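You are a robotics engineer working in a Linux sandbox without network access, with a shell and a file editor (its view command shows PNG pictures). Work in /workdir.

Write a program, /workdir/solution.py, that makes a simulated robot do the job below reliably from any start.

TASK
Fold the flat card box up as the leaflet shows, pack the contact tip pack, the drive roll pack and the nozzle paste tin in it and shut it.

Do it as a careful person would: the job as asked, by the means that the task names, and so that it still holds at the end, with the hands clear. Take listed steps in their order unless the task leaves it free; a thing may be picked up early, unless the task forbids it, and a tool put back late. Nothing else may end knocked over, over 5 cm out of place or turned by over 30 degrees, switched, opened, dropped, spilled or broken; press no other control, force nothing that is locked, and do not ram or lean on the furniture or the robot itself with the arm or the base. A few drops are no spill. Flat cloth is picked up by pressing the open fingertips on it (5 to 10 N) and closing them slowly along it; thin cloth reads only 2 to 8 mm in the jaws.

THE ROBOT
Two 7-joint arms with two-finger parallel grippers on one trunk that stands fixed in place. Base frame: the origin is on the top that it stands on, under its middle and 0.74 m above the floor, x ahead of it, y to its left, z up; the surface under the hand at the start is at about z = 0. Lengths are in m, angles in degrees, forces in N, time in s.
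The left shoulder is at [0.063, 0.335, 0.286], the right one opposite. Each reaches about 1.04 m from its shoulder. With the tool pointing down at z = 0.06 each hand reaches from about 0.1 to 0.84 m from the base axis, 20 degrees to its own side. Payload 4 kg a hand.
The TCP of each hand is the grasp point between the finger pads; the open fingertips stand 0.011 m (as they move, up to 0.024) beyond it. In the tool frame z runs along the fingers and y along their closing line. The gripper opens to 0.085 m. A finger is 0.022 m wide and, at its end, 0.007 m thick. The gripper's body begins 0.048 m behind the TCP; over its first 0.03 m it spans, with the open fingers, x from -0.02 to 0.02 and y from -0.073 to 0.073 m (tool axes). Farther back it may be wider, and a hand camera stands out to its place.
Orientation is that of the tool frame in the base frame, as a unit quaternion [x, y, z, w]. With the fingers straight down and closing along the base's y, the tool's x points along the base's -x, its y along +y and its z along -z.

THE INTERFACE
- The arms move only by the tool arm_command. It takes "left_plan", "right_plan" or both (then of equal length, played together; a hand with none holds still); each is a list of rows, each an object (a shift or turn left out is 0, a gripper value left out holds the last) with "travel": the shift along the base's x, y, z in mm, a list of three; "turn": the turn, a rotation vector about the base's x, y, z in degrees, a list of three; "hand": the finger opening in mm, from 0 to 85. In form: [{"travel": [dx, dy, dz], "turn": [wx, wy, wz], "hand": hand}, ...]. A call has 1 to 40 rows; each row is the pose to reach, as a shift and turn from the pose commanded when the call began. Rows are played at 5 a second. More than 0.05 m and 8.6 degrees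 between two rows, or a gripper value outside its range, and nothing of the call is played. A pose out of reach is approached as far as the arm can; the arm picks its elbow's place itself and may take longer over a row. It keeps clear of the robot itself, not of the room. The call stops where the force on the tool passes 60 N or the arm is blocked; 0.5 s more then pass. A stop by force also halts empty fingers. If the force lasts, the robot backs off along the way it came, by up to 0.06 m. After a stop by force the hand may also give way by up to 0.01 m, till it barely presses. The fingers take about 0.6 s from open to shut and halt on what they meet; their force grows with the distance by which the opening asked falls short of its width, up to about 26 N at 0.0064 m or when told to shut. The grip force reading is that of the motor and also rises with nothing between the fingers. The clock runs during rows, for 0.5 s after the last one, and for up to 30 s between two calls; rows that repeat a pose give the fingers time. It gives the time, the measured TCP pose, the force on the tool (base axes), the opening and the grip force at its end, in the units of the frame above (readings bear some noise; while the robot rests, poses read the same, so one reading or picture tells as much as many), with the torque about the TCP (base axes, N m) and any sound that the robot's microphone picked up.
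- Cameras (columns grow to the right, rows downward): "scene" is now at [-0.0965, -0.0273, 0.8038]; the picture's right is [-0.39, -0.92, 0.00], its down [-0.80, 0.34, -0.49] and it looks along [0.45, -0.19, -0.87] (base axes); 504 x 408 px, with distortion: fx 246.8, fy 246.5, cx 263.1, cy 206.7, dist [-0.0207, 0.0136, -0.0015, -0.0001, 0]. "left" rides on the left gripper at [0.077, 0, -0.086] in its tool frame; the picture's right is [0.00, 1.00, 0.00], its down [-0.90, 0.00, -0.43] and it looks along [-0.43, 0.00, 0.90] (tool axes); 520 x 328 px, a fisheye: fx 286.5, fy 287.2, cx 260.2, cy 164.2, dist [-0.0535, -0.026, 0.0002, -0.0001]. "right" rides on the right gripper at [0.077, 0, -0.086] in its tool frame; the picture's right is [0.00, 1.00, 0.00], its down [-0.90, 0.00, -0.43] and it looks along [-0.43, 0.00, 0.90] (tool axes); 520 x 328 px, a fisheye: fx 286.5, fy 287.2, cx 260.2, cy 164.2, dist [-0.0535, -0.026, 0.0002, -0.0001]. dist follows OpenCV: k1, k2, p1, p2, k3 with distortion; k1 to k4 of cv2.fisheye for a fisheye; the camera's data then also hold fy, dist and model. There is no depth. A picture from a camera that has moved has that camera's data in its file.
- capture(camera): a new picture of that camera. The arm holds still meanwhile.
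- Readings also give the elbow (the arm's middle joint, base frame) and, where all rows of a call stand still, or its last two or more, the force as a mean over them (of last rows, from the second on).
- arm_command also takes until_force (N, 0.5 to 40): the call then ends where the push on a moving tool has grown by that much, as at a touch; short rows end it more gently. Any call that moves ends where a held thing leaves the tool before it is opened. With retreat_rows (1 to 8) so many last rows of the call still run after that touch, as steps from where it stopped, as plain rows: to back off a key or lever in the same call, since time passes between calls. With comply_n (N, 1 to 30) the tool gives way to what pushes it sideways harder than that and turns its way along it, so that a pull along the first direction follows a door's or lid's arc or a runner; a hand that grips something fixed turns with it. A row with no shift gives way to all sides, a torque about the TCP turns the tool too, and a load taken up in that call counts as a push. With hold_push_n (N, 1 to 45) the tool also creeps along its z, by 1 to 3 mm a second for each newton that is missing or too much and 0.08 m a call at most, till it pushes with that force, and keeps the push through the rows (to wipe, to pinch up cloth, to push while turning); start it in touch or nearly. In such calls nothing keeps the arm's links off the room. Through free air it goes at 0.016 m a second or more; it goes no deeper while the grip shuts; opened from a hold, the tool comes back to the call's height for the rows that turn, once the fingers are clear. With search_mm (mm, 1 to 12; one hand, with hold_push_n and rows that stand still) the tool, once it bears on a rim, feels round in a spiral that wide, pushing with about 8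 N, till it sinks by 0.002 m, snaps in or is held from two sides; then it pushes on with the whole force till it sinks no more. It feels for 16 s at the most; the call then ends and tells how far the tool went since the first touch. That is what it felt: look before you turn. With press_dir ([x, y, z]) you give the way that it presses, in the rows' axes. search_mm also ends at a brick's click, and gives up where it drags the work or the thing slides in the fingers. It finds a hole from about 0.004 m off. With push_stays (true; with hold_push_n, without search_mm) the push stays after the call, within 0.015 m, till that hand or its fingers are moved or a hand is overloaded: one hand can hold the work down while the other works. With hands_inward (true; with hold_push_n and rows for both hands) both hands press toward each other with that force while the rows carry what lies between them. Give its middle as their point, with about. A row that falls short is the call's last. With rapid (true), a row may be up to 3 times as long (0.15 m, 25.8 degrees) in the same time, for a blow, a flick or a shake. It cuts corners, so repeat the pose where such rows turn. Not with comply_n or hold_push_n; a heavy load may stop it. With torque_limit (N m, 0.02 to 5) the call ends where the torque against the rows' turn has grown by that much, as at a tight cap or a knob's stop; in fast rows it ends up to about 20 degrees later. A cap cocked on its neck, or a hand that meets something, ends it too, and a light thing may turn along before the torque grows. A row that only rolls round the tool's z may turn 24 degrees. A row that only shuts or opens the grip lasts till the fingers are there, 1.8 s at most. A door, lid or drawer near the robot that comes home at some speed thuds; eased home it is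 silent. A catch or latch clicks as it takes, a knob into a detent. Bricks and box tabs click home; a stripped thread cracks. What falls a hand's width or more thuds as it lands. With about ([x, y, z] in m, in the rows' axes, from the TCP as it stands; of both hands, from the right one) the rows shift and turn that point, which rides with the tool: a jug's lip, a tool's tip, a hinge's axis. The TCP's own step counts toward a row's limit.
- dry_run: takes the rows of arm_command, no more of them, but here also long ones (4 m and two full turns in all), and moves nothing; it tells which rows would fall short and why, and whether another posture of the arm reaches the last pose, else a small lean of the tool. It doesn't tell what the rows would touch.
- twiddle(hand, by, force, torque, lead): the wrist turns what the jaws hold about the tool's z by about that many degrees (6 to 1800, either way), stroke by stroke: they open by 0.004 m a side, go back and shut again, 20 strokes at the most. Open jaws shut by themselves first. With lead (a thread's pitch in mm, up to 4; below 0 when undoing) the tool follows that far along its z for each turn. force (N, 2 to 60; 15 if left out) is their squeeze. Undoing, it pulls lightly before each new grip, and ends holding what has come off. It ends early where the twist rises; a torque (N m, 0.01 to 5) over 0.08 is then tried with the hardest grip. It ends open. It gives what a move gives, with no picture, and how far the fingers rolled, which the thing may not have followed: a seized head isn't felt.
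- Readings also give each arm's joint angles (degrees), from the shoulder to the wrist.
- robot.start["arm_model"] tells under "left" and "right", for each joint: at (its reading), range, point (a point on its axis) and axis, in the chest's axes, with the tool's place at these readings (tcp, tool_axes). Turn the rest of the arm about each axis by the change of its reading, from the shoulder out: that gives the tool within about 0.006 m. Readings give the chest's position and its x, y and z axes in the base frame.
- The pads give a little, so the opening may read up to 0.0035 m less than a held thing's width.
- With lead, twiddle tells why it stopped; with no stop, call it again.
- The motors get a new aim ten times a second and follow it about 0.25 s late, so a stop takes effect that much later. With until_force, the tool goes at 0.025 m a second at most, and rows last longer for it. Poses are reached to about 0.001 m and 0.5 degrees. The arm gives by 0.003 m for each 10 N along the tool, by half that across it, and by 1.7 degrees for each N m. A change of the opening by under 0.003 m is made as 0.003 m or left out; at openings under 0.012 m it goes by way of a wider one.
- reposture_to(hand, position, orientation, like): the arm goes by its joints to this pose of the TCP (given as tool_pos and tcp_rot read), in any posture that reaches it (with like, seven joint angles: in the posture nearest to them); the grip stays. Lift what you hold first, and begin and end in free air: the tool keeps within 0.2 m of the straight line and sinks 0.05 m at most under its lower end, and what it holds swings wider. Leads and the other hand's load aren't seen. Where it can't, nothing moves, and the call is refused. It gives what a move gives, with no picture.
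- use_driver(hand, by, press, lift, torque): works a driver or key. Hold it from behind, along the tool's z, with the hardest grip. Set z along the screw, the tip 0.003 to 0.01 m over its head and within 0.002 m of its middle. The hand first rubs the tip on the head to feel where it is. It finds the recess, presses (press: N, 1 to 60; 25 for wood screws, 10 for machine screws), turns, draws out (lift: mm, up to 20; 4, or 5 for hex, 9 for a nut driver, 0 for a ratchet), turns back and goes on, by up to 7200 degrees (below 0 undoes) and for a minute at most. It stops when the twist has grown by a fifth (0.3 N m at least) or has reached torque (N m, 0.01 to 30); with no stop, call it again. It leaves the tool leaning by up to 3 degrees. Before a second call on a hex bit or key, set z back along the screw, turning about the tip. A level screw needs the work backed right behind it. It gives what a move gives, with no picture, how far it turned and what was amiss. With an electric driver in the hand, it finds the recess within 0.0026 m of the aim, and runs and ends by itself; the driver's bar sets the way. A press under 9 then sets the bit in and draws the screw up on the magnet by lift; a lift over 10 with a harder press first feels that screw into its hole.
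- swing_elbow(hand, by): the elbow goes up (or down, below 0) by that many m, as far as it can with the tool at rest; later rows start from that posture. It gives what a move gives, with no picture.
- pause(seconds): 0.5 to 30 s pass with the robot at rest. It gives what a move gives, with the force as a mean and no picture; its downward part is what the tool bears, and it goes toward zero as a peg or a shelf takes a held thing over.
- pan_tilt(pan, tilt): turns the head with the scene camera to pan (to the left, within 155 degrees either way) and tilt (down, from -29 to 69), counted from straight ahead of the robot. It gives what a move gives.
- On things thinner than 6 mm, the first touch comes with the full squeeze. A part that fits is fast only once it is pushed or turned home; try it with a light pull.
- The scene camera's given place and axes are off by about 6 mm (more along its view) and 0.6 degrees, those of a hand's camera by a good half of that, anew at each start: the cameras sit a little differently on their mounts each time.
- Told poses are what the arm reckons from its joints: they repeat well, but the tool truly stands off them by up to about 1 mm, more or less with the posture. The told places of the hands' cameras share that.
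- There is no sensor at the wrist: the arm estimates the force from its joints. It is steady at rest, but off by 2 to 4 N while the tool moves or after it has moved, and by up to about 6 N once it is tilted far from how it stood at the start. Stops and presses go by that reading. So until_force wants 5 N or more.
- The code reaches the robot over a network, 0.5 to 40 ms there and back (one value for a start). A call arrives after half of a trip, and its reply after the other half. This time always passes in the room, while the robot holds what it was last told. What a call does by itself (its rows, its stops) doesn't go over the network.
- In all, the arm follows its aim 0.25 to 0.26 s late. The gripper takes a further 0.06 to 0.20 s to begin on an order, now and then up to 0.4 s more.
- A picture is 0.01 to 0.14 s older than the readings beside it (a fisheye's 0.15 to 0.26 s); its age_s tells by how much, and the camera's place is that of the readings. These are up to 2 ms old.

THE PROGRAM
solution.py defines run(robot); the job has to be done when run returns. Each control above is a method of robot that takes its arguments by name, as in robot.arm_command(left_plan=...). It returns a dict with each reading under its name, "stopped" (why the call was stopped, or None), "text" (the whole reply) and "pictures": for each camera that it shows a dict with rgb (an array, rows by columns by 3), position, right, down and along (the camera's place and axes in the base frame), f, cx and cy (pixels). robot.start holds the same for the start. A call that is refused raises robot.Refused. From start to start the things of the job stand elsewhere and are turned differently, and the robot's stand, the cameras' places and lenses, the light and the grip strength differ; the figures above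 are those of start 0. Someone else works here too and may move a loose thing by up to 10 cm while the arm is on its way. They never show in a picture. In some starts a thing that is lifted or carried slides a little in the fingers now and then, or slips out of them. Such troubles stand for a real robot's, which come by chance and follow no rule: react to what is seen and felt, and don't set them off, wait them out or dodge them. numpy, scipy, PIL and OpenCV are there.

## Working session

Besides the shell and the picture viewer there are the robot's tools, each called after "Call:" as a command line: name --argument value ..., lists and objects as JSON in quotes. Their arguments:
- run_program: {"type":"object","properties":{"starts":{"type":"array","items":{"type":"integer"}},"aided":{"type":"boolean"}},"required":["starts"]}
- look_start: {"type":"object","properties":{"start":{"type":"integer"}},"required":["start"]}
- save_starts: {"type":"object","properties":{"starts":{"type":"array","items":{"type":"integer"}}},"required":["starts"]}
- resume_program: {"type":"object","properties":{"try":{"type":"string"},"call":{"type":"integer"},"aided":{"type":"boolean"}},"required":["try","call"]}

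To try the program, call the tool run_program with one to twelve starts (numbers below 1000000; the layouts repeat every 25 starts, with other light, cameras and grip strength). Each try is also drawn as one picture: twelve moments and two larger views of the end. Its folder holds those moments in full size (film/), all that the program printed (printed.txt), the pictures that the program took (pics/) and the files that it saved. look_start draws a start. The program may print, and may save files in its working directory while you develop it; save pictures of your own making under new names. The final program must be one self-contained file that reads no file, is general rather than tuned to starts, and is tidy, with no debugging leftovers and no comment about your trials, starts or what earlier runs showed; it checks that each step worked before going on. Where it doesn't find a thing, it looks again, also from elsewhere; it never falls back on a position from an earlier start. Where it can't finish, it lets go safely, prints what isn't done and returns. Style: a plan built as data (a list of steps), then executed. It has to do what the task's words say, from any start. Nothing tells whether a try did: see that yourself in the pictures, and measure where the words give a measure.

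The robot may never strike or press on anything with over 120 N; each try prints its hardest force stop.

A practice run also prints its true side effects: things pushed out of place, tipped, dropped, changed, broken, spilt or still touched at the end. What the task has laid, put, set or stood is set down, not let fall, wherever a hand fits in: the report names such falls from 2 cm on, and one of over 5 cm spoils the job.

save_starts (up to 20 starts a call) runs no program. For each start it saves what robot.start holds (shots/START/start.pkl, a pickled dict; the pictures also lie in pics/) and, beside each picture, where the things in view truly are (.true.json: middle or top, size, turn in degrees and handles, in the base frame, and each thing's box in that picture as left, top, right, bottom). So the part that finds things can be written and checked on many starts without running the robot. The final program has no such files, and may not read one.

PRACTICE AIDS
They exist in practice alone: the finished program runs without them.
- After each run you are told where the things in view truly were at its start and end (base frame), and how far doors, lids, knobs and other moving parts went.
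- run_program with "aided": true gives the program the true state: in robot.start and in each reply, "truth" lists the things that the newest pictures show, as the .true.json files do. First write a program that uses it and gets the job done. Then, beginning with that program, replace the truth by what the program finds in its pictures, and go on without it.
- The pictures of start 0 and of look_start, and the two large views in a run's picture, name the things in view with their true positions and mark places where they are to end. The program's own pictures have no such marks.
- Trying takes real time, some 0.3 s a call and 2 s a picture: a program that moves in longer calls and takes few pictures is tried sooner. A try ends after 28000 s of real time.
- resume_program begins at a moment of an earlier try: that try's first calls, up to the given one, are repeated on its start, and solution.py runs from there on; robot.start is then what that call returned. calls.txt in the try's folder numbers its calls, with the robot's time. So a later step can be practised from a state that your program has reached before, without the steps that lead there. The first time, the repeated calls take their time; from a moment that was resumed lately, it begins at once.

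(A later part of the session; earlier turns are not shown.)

```bash
cd /workdir && cat src/h_cell.py src/i_steps.py
```

```text
# ---------------------------------------------------------------- getting box and hands into place

class Cell:
    """The robot at its bench."""

    def __init__(self, robot):
        self.rig, self.scene = Rig(robot), Scene()
        self.eyes = Eyes(self.rig, self.scene)
        self.shape = {}      # the angles that the steps done so far are meant to leave
        self.packed = {}     # the items in the box, in the box frame
        # Each hand first looks at the blank from two sides, which shows how its camera sits.
        self.first_looks = [(hand, None) for hand in HANDS]

    def lift(self, hand, height=80):
        """Takes the load off the hand and raises it clear of the box."""
        here = self.rig.measured(hand)
        if here[2, 3] < height - 5:
            self.rig.move(hand, here, shifted(here, 5 * Z), shifted(here, (height - here[2, 3]) * Z), step=15)

    def park(self, hand, bodies):
        """Takes the arm to the nearest resting place on its own side that is well clear of the bodies."""
        side = np.sign(SHOULDER[hand][1])
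        rests = [Way(pose(SHOULDER[hand] * vec(1, 1, 0) + turn(Z, side * bearing) @ vec(radius, 0, 0) + height * Z,
                          upright(turn(Z, side * bearing + spin) @ X))[None], 85)
                 for radius, height, bearing, spin in product((320, 450), (200, 340), range(-60, 141, 20), range(0, 360, 90))]
        postures = np.array([way.joints[0] for way in rate(hand, rests, np.eye(4), self.scene) if way.merit > 0.8])
        gap = body_gap(body_balls(hand, postures, 85), np.concatenate([bodies, self.rig.body(OTHER[hand])[None]])).min(1)
        order = np.argsort(norm((postures - self.rig.posture(hand)) * Router.WEIGHTS) + 3 * np.maximum(110 - gap, 0))
        if not any(self.rig.travel(hand, postures[k], self.scene, 300) for k in order[:12:3]):
            raise Trouble(f"the {hand} arm has no way to a resting place")

    def go(self, *ways):
        """Takes the arms to where their ways begin; an arm that has none gets out of the way."""
        for hand in HANDS:
            self.lift(hand)
        for attempt in range(2):
            for way in ways[::-1] if attempt or len(ways) == 1 else ():
                other, bodies = OTHER[way.hand], body_balls(way.hand, way.joints, way.opening)
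                if attempt or body_gap(bodies, self.rig.body(other)[None]).min() < 45:
                    self.park(other, bodies)
            for order in (ways, ways[::-1])[:len(ways)]:
                if all(self.rig.travel(way.hand, way.joints[0], self.scene, 1500 if attempt else 300) for way in order):
                    return
        raise Trouble("there is no free route for the arms")

    def stand_clear(self):
        """Takes both arms away from where they are, and out of the head's sight of the box."""
        for hand in HANDS:
            with suppress(OutOfReach):
                self.lift(hand, 170)
        for hand in HANDS:
            sight = [] if self.scene.box is None else [np.linspace(HEAD, apply(self.scene.box, y * Y), len(BALL_RADII)) for y in (-90, 200)]
            self.park(hand, np.array(sight or [self.rig.body(hand)]))

    def view(self, point, distance, hands=HANDS, unlike=None):
        """Takes a hand to where its camera looks down on the point, turned away from an earlier view; gives the way."""
        ways = viewing_ways(point, distance)
        if unlike:
            ways = [replace(way, cost=way.cost + 0.6 * way.poses[0][:3, 0] @ unlike.poses[0][:3, 0]) for way in ways]
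        way = best_single(ways, np.eye(4), self.scene, hands)
        if way:
            self.go(way)
            self.rig.grip(way.hand, way.opening)
        return way

    def take_stock(self):
        """Looks for all that is not known well enough to go on."""
        eyes = self.eyes
        if eyes.lost:
            if eyes.panorama:
                self.stand_clear()
            eyes.survey()
        while self.first_looks:
            hand, unlike = self.first_looks[0]
            way = self.view(apply(self.scene.box, 65 * Y), 330, [hand], unlike)
            self.first_looks[:1] = [(hand, way)] if way and not unlike else []
            eyes.panorama.append(eyes.watch_box([hand])[0])
            if not self.first_looks:
                eyes.sharpen()
        if eyes.handled:
            eyes.watch_box(HANDS)
        for name in ITEMS:
            if name not in self.scene.items and name not in self.packed:
                self.search(name)

    def search(self, name):
        """Looks for the item with the head, and with the hands' cameras wherever the bench has not been seen bare."""
        self.eyes.look_round()
        if self.eyes.note_items(self.eyes.panorama, [name]):
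            return
        for point in self.eyes.likely_places(name):
            way = self.view(point, 330)
            if way and self.eyes.spot_item(name, point, [way.hand]):
                return
        raise Trouble(f"the {name} is nowhere to be seen")

    def inspect(self, creases):
        """Looks at the panels of these creases from close by and from several sides, as long as one is in doubt."""
        way = None
        for _ in range(3):
            name = next((name for name in creases if name in self.eyes.unseen), None)
            if name:
                middle = apply(self.scene.box @ panel_frames(self.scene.angles)[name], PANELS[name].outline.mean(0))
                log('   inspect', short(name))
                way = self.view(middle, 270, unlike=way)
                self.eyes.watch_box(HANDS)

    def grips(self):
        """Ways to take hold of the box for a slide, and whether they can turn it."""
        walls = [name for name in (("side", 1), ("side", -1), "front") if name in self.shape]
        return (pinching_ways(walls), True) if walls else (holding_ways((0,), (30, 55), [], (0, 12, 26)), False)

    def slide(self, goal):
        grips, pinch = self.grips()
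        way = find_slide(self.scene.box, goal, grips, self.scene)
        if way is None:
            raise Trouble("the box cannot be slid to its place")
        log('slide', way.hand, round(way.merit, 2), unapply(self.scene.box, goal[:3, 3])[:2], round(wrap(yaw_of(goal) - yaw_of(self.scene.box))), 'pinch' if pinch else 'DRAG')
        self.go(way)
        self.rig.grip(way.hand, way.opening)
        self.eyes.watch_box([way.hand], within=12)
        (slide_by_wall if pinch else drag_flat)(self.rig, way.hand, way.detail["grip"], self.scene.box, goal)
        self.scene.box = goal
        self.eyes.doubt(shift=10 if pinch else 40, yaw=3 if pinch else 8)
        self.eyes.watch_box([way.hand])

    def prepare(self, steps, later, choosy):
        """Picks one of the steps and how to do it. If none goes well where the box lies, slides it.

        A choosy search leaves out cramped places and awkward postures."""
        jobs, least = [step.job(self.shape, self.scene) for step in steps], 0.3 if choosy else FAIR
        for wanted in (GOOD, 0.3, least, least, least):
            choices = [job.choose(self.scene.box, self.scene) for job in jobs]
            step, choice = max(zip(steps, choices), key=lambda option: option[1].merit)
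            if choice.merit > wanted or not jobs[0].moves_with_box:
                break
            shape = {name: angle for done in [self.shape] + [step.result for step in steps] for name, angle in done.items()}
            slides = Stations(self.scene, *self.grips()).find(
                jobs, [step.job(shape, self.scene) for step in later], max(choice.merit + 0.12, least), 28 * choosy)
            if not slides:
                break
            for slide in slides:
                self.slide(slide.detail["goal"])
            choice = Choice()
        if choice.merit < least:
            return step, Choice()
        log('choice', step, round(choice.merit, 2), choice.work.hand, choice.work.poses[1][:3, 3], choice.work.poses[1][:3, 2], *(['hold', choice.hold.poses[1][:3, 3], choice.hold.poses[1][:3, 2]] if choice.hold else []))
        return step, choice

    def take_hold(self, choice, force):
        """Brings both hands over the box, looks at it once more and presses it down with one of them."""
        rig, hold = self.rig, choice.hold
        self.go(hold, choice.work)
        rig.play({hand: [(rig.aim[hand], 0)] for hand in HANDS if rig.opening(hand) > 2} or {hold.hand: [rig.aim[hold.hand]]})
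        self.eyes.watch_box(HANDS, within=12)
        rig.move(hold.hand, self.scene.box @ hold.poses[0], shifted(self.scene.box @ hold.poses[1], 6 * Z))
        rig.bear(hold.hand, self.scene.box @ hold.poses[1], -force * Z, 12)

    def let_go(self):
        """Frees both hands from whatever they touch or pinch. One that is in the other's way gets a second turn."""
        for hand in HANDS + HANDS[:1]:
            with suppress(Trouble):
                if 1 < self.rig.opening(hand) < 15:
                    self.rig.move(hand, self.rig.measured(hand), (self.rig.measured(hand), 30))
                self.lift(hand)


# ---------------------------------------------------------------- the steps

FLOOR_SPOTS = (-50, -25, 0, 25, 50)
LID_FOOTING = np.array([(-50, 150, 0), (50, 150, 0), (-50, 265, 0), (50, 265, 0)], float)


class Fold:
    """A step that folds part of the box with one hand while the other holds the box down."""
    press = 34
    result, accepted = {}, {}

    def __init__(self):
        self.jobs = {}

    def job(self, shape, scene):
        key = frozenset(shape.items())
        if key not in self.jobs:
            self.jobs[key] = self.make_job(shape)
        return self.jobs[key]

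    def crowding(self, scene):
        return {name for name, frame in scene.items.items() if apart(frame, scene.box)[0] < 420}

    def perform(self, cell, choice):
        cell.take_hold(choice, self.press)
        try:
            self.act(cell, choice.work, choice.hold)
        finally:
            cell.let_go()
            cell.eyes.doubt(shift=3, yaw=1.5, expected=self.result)

    def is_done(self, cell):
        cell.inspect(self.accepted)
        return all(low <= cell.scene.angles.get(name, 0) <= high for name, (low, high) in self.accepted.items())


class RaiseSide(Fold):
    def __init__(self, sx):
        super().__init__()
        self.panel, self.ears = ("side", sx), [("ear", sx, sy) for sy in (1, -1)]
        self.result = {self.panel: 90, **dict.fromkeys(self.ears, -38)}
        self.accepted = {self.panel: (84, 102)}

    def __str__(self):
        return f"raise the {'right' if self.panel[1] > 0 else 'left'} side"

    def make_job(self, shape):
        states = [{**shape, self.panel: side, **dict.fromkeys(self.ears, ear)}
                  for side, ear in ((10, 0), (25, 0), (45, 0), (90, 0), (115, 0), (140, 0), (155, -60), (120, -30), (90, -30))]
        return Job(lifting_ways(self.panel, WALL_HEIGHT, (0, -30, 30), [(10, 35), (-22, 22), (30, 80)]),
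                   holding_ways(FLOOR_SPOTS, (-30, 0, 30), states), states)

    def act(self, cell, work, hold):
        stroke = Stroke(work, cell.scene.box)
        if cell.scene.angles.get(self.panel, 0) < 16:
            tip_up(cell.rig, work.hand, stroke, WALL_HEIGHT, WALL_HEIGHT, 70)
        fold_over(cell.rig, work.hand, stroke, WALL_HEIGHT, 158, 5)


class FoldEar(Fold):
    def __init__(self, sx, sy):
        super().__init__()
        self.panel = ("ear", sx, sy)
        self.result, self.accepted = {self.panel: 90}, {self.panel: (80, 115)}

    def __str__(self):
        return f"fold the {'right' if self.panel[1] > 0 else 'left'} {'back' if self.panel[2] > 0 else 'front'} ear in"

    def make_job(self, shape):
        states = [{**shape, self.panel: angle} for angle in (-28, 0, 45, 90, 130, 170)]
        return Job(ear_ways(*self.panel[1:]), holding_ways(FLOOR_SPOTS, (-45, 0, 45), states), states)

    def act(self, cell, work, hold):
        fold_ear(cell.rig, work.hand, work, cell.scene.box)


class RollFront(Fold):
    result = {"front": 89.5, "top": 81.5, "inner": 97.5}
    accepted = {"front": (84, 96), "top": (70, 110), "inner": (75, 110)}

    def __str__(self):
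        return "roll the front wall over the ears and lock it"

    def make_job(self, shape):
        states = [{**shape, "front": front, "top": top, "inner": top} for front, top in ((0, 6), (12, 15), (45, 10), (90, 0), (90, 25), (90, 45), (90, 70))]
        keys = [(60, 70), (20, 88), (-2, 66, 15), (-5, 20, -13), (-3, 85)]
        return Job(lifting_ways("front", -INNER_EDGE - WALL_Y, (0, -15, 15), keys, 50),
                   holding_ways((-25, 0, 25), (0, 25, 45), states), states)

    def act(self, cell, work, hold):
        stroke = Stroke(work, cell.scene.box)
        if sum(cell.scene.angles.get(name, 0) for name in self.result) < 16:
            tip_up(cell.rig, work.hand, stroke, -INNER_EDGE - WALL_Y, 55, 84)
            stroke.frame = shifted(stroke.frame, 2.7 * stroke.out)
        cell.rig.heard = ""
        roll_front(cell.rig, work.hand, stroke)
        if cell.rig.heard.count("click") >= 2:
            self.accepted = {"front": self.accepted["front"]}

    def is_done(self, cell):
        if super().is_done(cell):
            cell.eyes.lock({**dict.fromkeys(cell.shape, 90), **self.result})
            return True
        return False


class CreaseBack(Fold):
    result = {"back": 6, "lid": 9, "flap": 42}
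    accepted = {"flap": (20, 75)}
    raised = False

    def __str__(self):
        return "fold the back wall up and lay the lid back"

    def make_job(self, shape):
        creases = ((0, 0), (14, 56), (52, 39), (90, 22), (55, 18))
        states = [{**shape, "back": back, "lid": lid, "flap": 90 - back - lid} for back, lid in creases + ((7, 9), (0, 26), (30, 15))]
        keys = [tuple(lid_point(back, lid, FLAP_Y - LID_Y) + (-4, 22)) for back, lid in creases]
        return Job(lifting_ways("back", FLAP_Y + TUCK - WALL_Y, (0, -25, 25), keys, 50),
                   holding_ways((-25, 0, 25), (-25, 0, 25), states), states, LID_FOOTING)

    def act(self, cell, work, hold):
        stroke = PadStroke(work, cell.scene.box)
        if sum(cell.scene.angles.get(name, 0) for name in self.result) < 24:
            tip_up(cell.rig, work.hand, Stroke(work, cell.scene.box), FLAP_Y + TUCK - WALL_Y, TUCK, 72)
        raise_back(cell.rig, work.hand, stroke)
        self.raised = True

    def is_done(self, cell):
        return self.raised and super().is_done(cell)


class FoldLidEdge(Fold):
    """Folds a wing or the flap, with the lid pressed flat."""

    def __init__(self, panel, name, slides, overfold, rest, accepted):
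        super().__init__()
        self.panel, self.name, self.slides, self.overfold = panel, name, slides, overfold
        self.result, self.accepted = {panel: rest}, {panel: accepted}

    def __str__(self):
        return f"fold the lid's {self.name}"

    def make_job(self, shape):
        states = [{**shape, "back": 0, "lid": 0, self.panel: angle} for angle in (15, 45, 90, 125, self.overfold)]
        return Job(lifting_ways(self.panel, TUCK, self.slides, [(10, 30), (-22, 18), (30, 80)]),
                   holding_ways(FLOOR_SPOTS, (170, 185, 200, 220), states), states, LID_FOOTING)

    def act(self, cell, work, hold):
        stroke = Stroke(work, cell.scene.box)
        if cell.scene.angles.get(self.panel, 0) < 16:
            tip_up(cell.rig, work.hand, stroke, TUCK, TUCK, 70)
        fold_over(cell.rig, work.hand, stroke, TUCK, self.overfold, 5)


class ShutLid(Fold):
    press = 9
    result = {"back": 89, "lid": 92, "flap": 87}
    accepted = {"back": (84, 96), "lid": (85, 100)}

    def __str__(self):
        return "shut the lid and tuck it in"

    def make_job(self, shape):
        creases = ((7, 9), (30, 25), (50, 35), (72, 40), (90, 90))
        return Job(pushing_ways(), tucking_ways(), [{**shape, "back": back, "lid": lid} for back, lid in creases])

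    def act(self, cell, work, hold):
        shut_lid(cell.rig, work.hand, Stroke(work, cell.scene.box), Stroke(hold, cell.scene.box))
        cell.rig.nudge(work.hand, 60 * Z)


class Carry:
    """A step that takes an item from one place to another."""
    result = {}

    def __init__(self, name):
        self.name = name

    def perform(self, cell, choice):
        pick, place = choice.work, choice.work.detail["place"]
        self.pick_up(cell, pick)
        try:
            cell.rig.nudge(pick.hand, 80 * Z, carrying=True)
            cell.go(place)
            self.deliver(cell, place)
        except Trouble:
            if self.is_held(cell.rig, pick.hand):
                self.put_back(cell, pick)
            raise

    def put_back(self, cell, pick):
        with suppress(Trouble):
            cell.go(pick)
        cell.rig.nudge(pick.hand, -cell.rig.aim[pick.hand][2, 3] * Z, step=6, until_force=6)
        cell.rig.grip(pick.hand, pick.opening)

    def is_held(self, rig, hand):
        return abs(rig.opening(hand) - ITEMS[self.name].size[1]) < 8

    def pick_up(self, cell, pick):
        rig = cell.rig
        cell.go(pick)
        rig.grip(pick.hand, pick.opening)
        above, down = cell.eyes.watch_item(self.name, pick.hand, within=25) @ pick.poses
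        rig.move(pick.hand, above, shifted(down, 30 * Z))
        rig.move(pick.hand, down, step=8, until_force=8)
        if rig.aim[pick.hand][2, 3] < down[2, 3] + 5:
            rig.grip(pick.hand, 0)
        del cell.scene.items[self.name]
        if not self.is_held(rig, pick.hand):
            rig.grip(pick.hand, pick.opening)
            raise Trouble(f"the fingers did not close on the {self.name}")

    def set_down(self, rig, hand, poses, opening, leeway):
        above, down = poses
        rig.move(hand, above, carrying=True)
        if self.is_held(rig, hand):
            rig.move(hand, shifted(down, -1.5 * Z), step=6, until_force=6)
        if not self.is_held(rig, hand):
            raise Trouble(f"the {self.name} slipped out of the fingers")
        if rig.aim[hand][2, 3] > down[2, 3] + leeway:
            raise Trouble(f"the {self.name} met something on its way down")
        log('   placed', rig.opening(hand), rig.force(hand), rig.measured(hand)[:3, 3] - down[:3, 3])
        rig.grip(hand, opening)
        rig.move(hand, above)


class Pack(Carry):
    def __init__(self, name, slot):
        super().__init__(name)
        self.slot = pose([*slot, CARD], turn(Z, 90))

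    def __str__(self):
        return f"pack the {self.name}"

    def job(self, shape, scene):
        return PackingJob(self.name, [(self.slot, 0)], shape, scene)

    def crowding(self, scene):
        return {name for name, frame in scene.items.items() if apart(frame, scene.items[self.name])[0] < 100} - {self.name}

    def deliver(self, cell, place):
        cell.eyes.watch_box([place.hand], within=12)
        self.set_down(cell.rig, place.hand, cell.scene.box @ place.poses, place.opening, 24)
        cell.packed[self.name] = place.detail["item"]
        cell.eyes.doubt(shift=2, yaw=1)

    def is_done(self, cell):
        way = None
        for _ in range(3 if self.name in cell.packed else 0):
            found = cell.eyes.item_in_box(self.name)
            if found is not None:
                log('   in box', found[:2, 3], round(yaw_of(found)))
                cell.packed[self.name] = found
                return True
            way = cell.view(cell.scene.box[:3, 3], 270, unlike=way)
        cell.packed.pop(self.name, None)
        return False


class SetAside(Carry):
    """Moves an item that leaves too little room for the work on the box."""

    def __str__(self):
        return f"set the {self.name} aside"

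    def crowding(self, scene):
        return set()

    def job(self, shape, scene):
        spots = bench_points(scene, 60)
        spots = spots[(scene.inset(spots) > 70) & (scene.distance(spots + 20 * Z) > 90) & (norm(spots - scene.box[:3, 3]) > 500)]
        axes = scene.items[self.name][:3, :3]
        places = [(np.linalg.inv(scene.box) @ pose(spot, axes), norm(spot - scene.items[self.name][:3, 3]) / 2000) for spot in spots]
        job = PackingJob(self.name, places, shape, scene)
        job.moves_with_box = False
        return job

    def deliver(self, cell, place):
        self.set_down(cell.rig, place.hand, cell.scene.box @ place.poses, place.opening, 8)
        cell.scene.items[self.name] = cell.scene.box @ place.detail["item"]

    def is_done(self, cell):
        return self.name in cell.scene.items


def make_plan():
    """The stages in the leaflet's order. The steps of one stage may be done in any order."""
    return [
        [RaiseSide(sx) for sx in (1, -1)],
        [FoldEar(sx, sy) for sx in (1, -1) for sy in (1, -1)],
        [RollFront()],
        [CreaseBack()],
        [FoldLidEdge(("wing", 1), "right wing", (20, 0), 160, 92, (86, 105)),
         FoldLidEdge(("wing", -1), "left wing", (-20, 0), 160, 92, (86, 105)),
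         FoldLidEdge("flap", "flap", (0, -25, 25), 120, 65, (58, 76))],
        [Pack("contact tip pack", (-30, -25))],
        [Pack("drive roll pack", (30, -18))],
        [Pack("nozzle paste tin", (-24, 41))],
        [ShutLid()]]


def next_step(cell, plan, unmoved):
    """The step to do now and how. Items that leave no room for it are first set aside, each once at the most."""
    while True:
        crowding = plan[0][0].crowding(cell.scene) & unmoved
        step, choice = cell.prepare(plan[0], plan[1] if len(plan) > 1 else [], bool(crowding))
        if choice.work:
            return step, choice
        if crowding:
            plan.insert(0, [SetAside(name) for name in sorted(crowding)])
            unmoved -= crowding
        elif isinstance(step, SetAside):
            del plan[0]
        else:
            raise Trouble(f"the hands cannot get into place to {step}")


def execute(cell, plan):
    """Works through the plan, taking each step out of it once it is seen to be done."""
    tries, step, unmoved = 0, None, set(ITEMS)
    while plan and tries < MOST_TRIES:
        tries += 1
        save_state(cell, plan)
        try:
            cell.take_stock()
            if step in plan[0] and step.is_done(cell):
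                print(f"Done: {step}", cell.rig.reading['clock'], cpu())
                cell.shape.update(step.result)
                plan[0].remove(step)
                plan[:], tries = [stage for stage in plan if stage], 0
                continue
            if step in plan[0]:
                print(f"Setback: it did not work out to {step}")
                step = None
                continue
            step, choice = next_step(cell, plan, unmoved)
            step.perform(cell, choice)
        except Trouble as trouble:
            print(f"Setback: {trouble}")
            cell.let_go()


MOST_TRIES = 14


def run(robot):
    cell, plan = Cell(robot), make_plan()
    execute(cell, plan)
    with suppress(Trouble):
        cell.stand_clear()
    for stage in plan:
        for step in stage:
            print(f"Not done: {step}")
```

```bash
cd /workdir && cat src/e_rig.py src/f2_outline.py
```

```text
# ---------------------------------------------------------------- driving the robot

MOST_GIVE = 28     # an arm that lags its aim by much more counts as blocked


class Rig:
    """The robot in this program's units, with the poses last commanded."""

    def __init__(self, robot):
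        self.robot, self.reading = robot, robot.start
        self.aim = {hand: self.measured(hand) for hand in HANDS}
        self.heard = ""

    def measured(self, hand):
        axes = Rotation.from_quat(self.reading[hand + "_tcp_rot"]).as_matrix()
        return pose(1000 * np.array(self.reading[hand + "_tool_pos"]) + TCP_TO_TIP * axes[:, 2], axes)

    def force(self, hand):
        return np.array(self.reading[hand + "_contact_force"])

    def opening(self, hand):
        return 1000 * self.reading[hand + "_gripper_width"]

    def is_holding(self, hand):
        return self.opening(hand) > 12 and self.reading[hand + "_finger_force"] > 8

    def posture(self, hand):
        return nearest_posture(hand, self.aim[hand], np.array(self.reading[hand + "_joint angles"]))

    def body(self, hand):
        return body_balls(hand, self.posture(hand), self.opening(hand))

    def call(self, control, **arguments):
        try:
            return getattr(self.robot, control)(**arguments)
        except self.robot.Refused as refusal:
            self.aim = {hand: self.measured(hand) for hand in HANDS}
            raise Trouble(f"the robot refused: {refusal}") from None

    def take(self, reply, hands, may_stop=False):
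        self.reading = reply
        self.heard += " ".join(re.findall("heard:(.*)", reply["text"]))
        log_reply(self, reply)
        if reply["stopped"] or "out of reach" in reply["text"]:
            self.aim.update({hand: self.measured(hand) for hand in hands})
            if not reply["stopped"]:
                raise OutOfReach("a pose was out of reach")
            if not may_stop:
                raise Trouble(f"the arm {reply['stopped']}")

    def rows(self, hand, waypoints, step):
        """Poses and openings, one for each row; a waypoint is a pose or a pose with an opening."""
        rows, last = [], self.aim[hand]
        for waypoint in waypoints:
            target, opening = waypoint if isinstance(waypoint, tuple) else (waypoint, None)
            distance, angle = apart(last, target)
            count = max(1, int(np.ceil(max(distance / step, angle / 8) - 1e-6)))
            rows += [(between(last, target, (k + 1) / count), opening) for k in range(count)]
            last = target
        return rows

    def play(self, plans, step=30, carrying=False, **options):
        """Moves the hands together, each through its waypoints."""
        rows = {hand: self.rows(hand, waypoints, step) for hand, waypoints in plans.items()}
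        first, count = 0, max(map(len, rows.values()))
        while first < count:
            arguments = {}
            for hand, all_rows in rows.items():
                begin, plan = self.aim[hand], []
                for k in range(first, min(first + 40, count)):
                    target, opening = all_rows[min(k, len(all_rows) - 1)]
                    spin = Rotation.from_matrix(target[:3, :3] @ begin[:3, :3].T).as_rotvec()
                    plan.append({"travel": ((target - begin) @ vec(0, 0, -TCP_TO_TIP, 1))[:3].tolist(),
                                 "turn": np.degrees(spin).tolist()})
                    if opening is not None:
                        plan[-1]["hand"] = float(opening)
                arguments[hand + "_plan"], self.aim[hand] = plan, target
            reply = self.call("arm_command", **arguments, **options)
            let_go = re.search(r"row (\d+).*held thing left", reply["stopped"] or "")
            self.take(reply, plans, "until_force" in options or (let_go and not carrying))
            if let_go:
                remaining = {hand: all_rows[min(first + int(let_go[1]) - 1, len(all_rows) - 1):] for hand, all_rows in rows.items()}
                return self.play(remaining, step + 1, **options)
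            if reply["stopped"]:
                return
            first += 40

    def move(self, hand, *waypoints, **options):
        self.play({hand: waypoints}, **options)

    def nudge(self, hand, shift, **options):
        self.move(hand, shifted(self.aim[hand], shift), **options)

    def grip(self, hand, opening):
        self.move(hand, (self.aim[hand], opening))

    def wait(self, seconds):
        self.take(self.call("pause", seconds=seconds), ())

    def loaded(self, hand, target, force):
        """The pose to ask for so that the fingertips push with that force when they are at the target."""
        give = compliance(hand, self.posture(hand)) @ force
        return shifted(target, give * min(1, MOST_GIVE / max(norm(give), 1)))

    def lag(self, hand, direction):
        """How far the fingertips stand off their aim in that direction, which shows that they bear on something."""
        return (self.measured(hand) - self.aim[hand])[:3, 3] @ direction

    def bear(self, hand, target, force, leeway):
        """Pushes with the force from about the target on, till the fingertips go no further. Gives their pose."""
        direction, here = unit(force), target
        for _ in range(6):
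            self.move(hand, self.loaded(hand, here, force), step=5)
            further = (self.measured(hand) - here)[:3, 3] @ direction
            here = shifted(here, further * direction)
            log_bear(self, hand, further, force)
            if abs((here - target)[:3, 3] @ direction) > leeway:
                break
            if abs(further) < 1:
                return here
        raise Trouble("the hand found nothing to bear on where it should be")

    def insist(self, hand):
        """Makes up for how far the arm gives under its load."""
        target = self.aim[hand][:3, 3]
        for _ in range(3):
            missing = target - self.measured(hand)[:3, 3]
            if np.linalg.norm(missing) < 1 or np.linalg.norm(self.force(hand)) > 24:
                break
            self.nudge(hand, missing)

    def travel(self, hand, goal, scene, attempts=600):
        """Takes the arm to the posture through free air; False if there is no route."""
        if np.abs(goal - self.posture(hand)).max() < 0.5:
            return True
        for caution in (15, 40, 65):
            router = Router(hand, scene, self.opening(hand), self.body(OTHER[hand]), caution)
            route = router.route(self.posture(hand), goal, attempts)
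            if route is None:
                break
            with suppress(OutOfReach):
                for joints in router.strides(route):
                    self.stride(hand, joints)
                return True
        return False

    def stride(self, hand, joints):
        """Goes by the joints; where the robot won't, as it is close to the other arm, by rows along the same path."""
        path = forward(hand, np.linspace(self.posture(hand), joints, 9))[0]
        try:
            reply = self.call(
                "reposture_to", hand=hand, position=(apply(path[-1], -TCP_TO_TIP * Z) / 1000).tolist(),
                orientation=Rotation.from_matrix(path[-1, :3, :3]).as_quat().tolist(), like=joints.tolist())
        except Trouble:
            log('   by rows', hand)
            return self.move(hand, *path[1:])
        self.aim[hand] = path[-1]
        self.take(reply, [hand])
        log_stride(self, hand, joints)




# ---------------------------------------------------------------- fitting the box to pictures

CREASES = list(PANELS)[1:]
CLEAR_LEAD = 3     # so many more edge points must speak for one angle than for another
CREASE_RANGES = {"ear": (-75, 135), "front": (0, 93), "top": (0, 99), "inner": (0, 108), "back": (0, 93), "lid": (0, 96)}


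def ancestry(name):
    return [name] + ancestry(PANELS[name].parent) if name else []


def rim_samples(spacing):
    """Points along the outlines of the flat panels, the outlines' directions there and the panels' numbers."""
    samples = [(a + (k + 0.5) / count * (b - a), unit(b - a), number)
               for number, panel in enumerate(PANELS.values()) for a, b in zip(panel.outline, np.roll(panel.outline, -1, 0))
               for count in [round(norm(b - a) / spacing)] for k in range(count)]
    return [np.array(column) for column in zip(*samples)]


RIM_POINTS, RIM_DIRECTIONS, RIM_PANELS = rim_samples(10)
RIM_POINTS[(RIM_POINTS[:, 1] == INNER_EDGE) & (np.abs(np.abs(RIM_POINTS[:, 0]) - 48) < 17), 1] -= TAB
RIM_CREASES = np.array([[crease in ancestry(name) for crease in CREASES] for name in PANELS])[RIM_PANELS]
HINGE_POINTS = np.array([PANELS[name].hinge for name in CREASES])
HINGE_AXES = np.array([np.cross(PANELS[name].out, Z) for name in CREASES])


def rotated(frames, vectors):
    return np.einsum("nij,nj->ni", frames[:, :3, :3], vectors)


def depth_behind(frames, eye, points):
    """How far beyond each point its line of sight first meets a panel."""
    normals = PANEL_PLANES[..., :3] @ np.swapaxes(frames[:, :3, :3], 1, 2)
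    closing = (normals @ (points - eye).T).astype(np.float32) + 1e-6
    shares = (PANEL_PLANES[..., 3:] - normals @ (eye - frames[:, :3, 3])[..., None]).astype(np.float32) / closing
    enter, leave = np.where(closing < 0, shares, 0).max(1), np.where(closing > 0, shares, np.inf).min(1)
    return (np.where(enter < leave, enter, np.inf).min(0) - 1) * norm(points - eye)


class Outline:
    """The edges that a box of this place and shape would show in a view."""

    def __init__(self, view, box, angles):
        self.view, self.box, eye = view, box, view.frame[:3, 3]
        self.frames = box @ np.array([frame for name, frame in panel_frames(angles).items() if name])
        points = rotated(self.frames[RIM_PANELS], RIM_POINTS) + self.frames[RIM_PANELS, :3, 3]
        samples = np.flatnonzero(view.at(view.shown, points) > 0.9)
        across = unit(np.cross(rotated(self.frames[RIM_PANELS[samples]], RIM_DIRECTIONS[samples]), points[samples] - eye))
        self.samples, self.across = np.tile(samples, 2), np.vstack([across, -across])
        facing = np.abs((self.across * self.frames[RIM_PANELS[self.samples], :3, 2]).sum(1, keepdims=True))
        self.points = points[self.samples] + CARD / 2 * facing * self.across
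        self.pixel = norm(self.points - eye) / view.lens["f"]
        self.margin = 1.5 + 1.3 * self.pixel
        self.drop = depth_behind(self.frames, eye, self.points + 0.5 * self.across)
        self.free = np.isinf(self.drop)
        beyond = (self.points + (self.margin[:, None] + 1) * self.across)[self.free]
        self.drop[self.free] = depth_behind(self.frames, eye, beyond)
        self.free = np.isinf(self.drop)

    def profiles(self, image, offsets, chosen=slice(None)):
        """What the image holds at these offsets [edge point, n] across the edges."""
        return self.view.at(image, self.points[chosen, None] + offsets[..., None] * self.across[chosen, None])

    def matches(self):
        """For each edge point, from -1 where the picture contradicts it to 1 where it shows the edge."""
        inner, outer = self.profiles(self.view.kind, self.margin[:, None] * vec(-1, 1)).T
        matches = np.where(self.free, np.minimum(inner, -outer), np.minimum(inner, 0))
        step = ~self.free & (self.drop > 8) & (self.points[:, 2] > 3 * CARD) & (inner > 0.5) & (outer > 0.5)
        contrast = np.ptp(self.profiles(self.view.shade, self.margin[step, None] * np.linspace(-1.2, 0.6, 5), step), axis=1)
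        matches[step] = np.clip((contrast - 0.15) / 0.15, -0.7, 1)
        return matches

    def levers(self):
        """How far each edge point moves across itself for a unit change of the box's place, its angles and the camera's mount."""
        camera, points, across = self.view.frame, self.points, self.across
        hinges = rotated(self.frames[1:], HINGE_POINTS) + self.frames[1:, :3, 3]
        folds = (np.cross(points[:, None] - hinges, across[:, None]) * rotated(self.frames[1:], HINGE_AXES)).sum(-1)
        return np.column_stack([across[:, :2], np.radians(np.cross(points - self.box[:3, 3], across)[:, 2]),
                                np.radians(folds) * RIM_CREASES[self.samples], -across @ camera[:3, :3],
                                -np.radians(np.cross(points - camera[:3, 3], across) @ camera[:3, :3])])

    def misses(self, reach):
        """The points of the silhouette near which card gives way to table, and how far outside them it does."""
        chosen = np.flatnonzero(self.free)
        offsets = reach[chosen, None] * np.linspace(-1, 1, 41)
        warmth = self.profiles(self.view.warmth, offsets, chosen) - 0.13
        crossing = (warmth[:, :-1] > 0) & (warmth[:, 1:] <= 0)
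        share = warmth[:, :-1] / np.where(crossing, -np.diff(warmth), np.inf)
        found = np.where(crossing, offsets[:, :-1] + share * np.diff(offsets), 999)
        found = found[np.arange(len(found)), np.abs(found).argmin(1)]
        chosen, found = chosen[found < 999], found[found < 999]
        inner, outer = self.profiles(self.view.kind, found[:, None] + self.margin[chosen, None] * vec(-1, 1), chosen).T
        clean = (inner > 0.5) & (outer < -0.5)
        return chosen[clean], found[clean]


def agreement(views, box, angles):
    return sum(Outline(view, box, angles).matches().sum() for view in views)


def silhouette_match(views, box, angles):
    """The share of the box's silhouette that is where it should be, of all that can be checked."""
    matches = np.concatenate([outline.matches()[outline.free] for outline in (Outline(view, box, angles) for view in views)])
    return (matches > 0.3).sum() / ((np.abs(matches) > 0.3).sum() + 3)


def scan_crease(views, box, angles, name, reach):
    """The angle of one crease that agrees best with the views, and by how much it beats clearly different ones.

    The angle given stands unless the views speak against it."""
    low, high = CREASE_RANGES.get(name[0] if isinstance(name, tuple) else name, (0, 135))
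    trials = np.arange(low, high + 1, 3.)
    trials = trials[np.abs(trials - angles[name]) <= reach]
    scores = ndimage.gaussian_filter1d([agreement(views, box, {**angles, name: angle}) for angle in trials], 0.6, mode="nearest")
    chances = scores - CLEAR_LEAD * np.minimum(np.abs(trials - angles[name]) / 15, 1)
    off = np.abs(trials - trials[chances.argmax()])
    return (np.average(trials[off < 7], weights=np.exp((chances[off < 7] - chances.max()) / 3)),
            scores[off < 7].max() - scores[off > 13].max(initial=-99))


def small_move(change):
    return pose(change[:3], Rotation.from_rotvec(np.radians(change[3:])).as_matrix())


@dataclass
class Fit:
    match: float
    box: np.ndarray
    angles: dict
    spread: np.ndarray
    change: np.ndarray


class Tracker:
    """An iterated Kalman filter for the box's place, its crease angles and how the cameras sit on their mounts."""
    MOUNT_ERRORS = {"scene": (6, 0.6), "left": (3, 0.35), "right": (3, 0.35)}
    PICTURE_ERRORS = np.repeat((0.6, 0.1), 3)
    BOX = 3 + len(CREASES)

    def __init__(self, scene):
        self.scene = scene
        self.cameras = {name: Camera(self.BOX + 6 * k + np.arange(6)) for k, name in enumerate(self.MOUNT_ERRORS)}
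        self.spread = np.diag(np.r_[np.full(self.BOX, 0.1), np.repeat(list(self.MOUNT_ERRORS.values()), 3)] ** 2)

    def widened(self, shift, yaw, creases):
        """The spread, with more doubt about the box's place and about some creases."""
        errors = np.r_[shift, shift, yaw, [creases.get(name, 0) for name in CREASES]]
        return self.spread + np.diag(np.pad(errors, (0, len(self.spread) - self.BOX)) ** 2)

    def settle(self, name, angle, error):
        k = 3 + CREASES.index(name)
        self.spread[k], self.spread[:, k] = 0, 0
        self.scene.angles[name], self.spread[k, k] = angle, error ** 2

    def place_error(self):
        return np.sqrt(np.diag(self.spread)[:3] @ vec(1, 1, 4))

    def fit(self, views, first_box, first_angles, first_spread):
        """Fits all to the silhouettes, from a first guess."""
        size, box, angles = len(first_spread), first_box, first_angles
        prior = linalg.block_diag(first_spread, np.diag(np.tile(self.PICTURE_ERRORS, len(views)) ** 2))
        spread, change = prior, np.zeros(len(prior))
        for narrowing in (1, 0.7, 0.45, 0.25, 0.1, 0, 0):
            information = np.linalg.inv(prior)
            pull = -information @ change
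            for k, view in enumerate(views):
                outline, columns = Outline(view, box, angles), np.r_[:self.BOX, view.camera.columns, size + 6 * k + np.arange(6)]
                levers = np.zeros((len(outline.points), len(prior)))
                levers[:, columns] = outline.levers()[:, np.r_[:self.BOX + 6, -6:0]]
                unsure = np.sqrt(((levers @ (spread + narrowing ** 2 * prior)) * levers).sum(1))
                chosen, misses = outline.misses(outline.margin + 2.5 * unsure)
                levers, noise = levers[chosen], np.hypot(0.5, 0.3 * outline.pixel[chosen])
                weights = 1 / (noise ** 2 * (1 + len(chosen) / 25) * (1 + (misses / (1.5 * noise + unsure[chosen])) ** 2) ** 2)
                information = information + levers.T * weights @ levers
                pull += levers.T @ (weights * misses)
            spread = np.linalg.inv(information)
            change += spread @ pull
            box = shifted(first_box @ flat_pose(0, 0, change[2]), [*change[:2], 0])
            angles = {name: first_angles.get(name, 0) + step for name, step in zip(CREASES, change[3:])}
            for view, own in zip(views, change[size:].reshape(-1, 6)):
                view.trim = small_move(change[view.camera.columns] + own)
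        match = silhouette_match(views, box, angles)
        for view in views:
            view.trim = np.eye(4)
        log_fit(self, match, change)
        return Fit(match, box, angles, spread[:size, :size], change)

    def adopt(self, fit):
        self.scene.box, self.scene.angles, self.spread = fit.box, fit.angles, fit.spread
        for camera in self.cameras.values():
            camera.mount = camera.mount @ small_move(fit.change[camera.columns])
```

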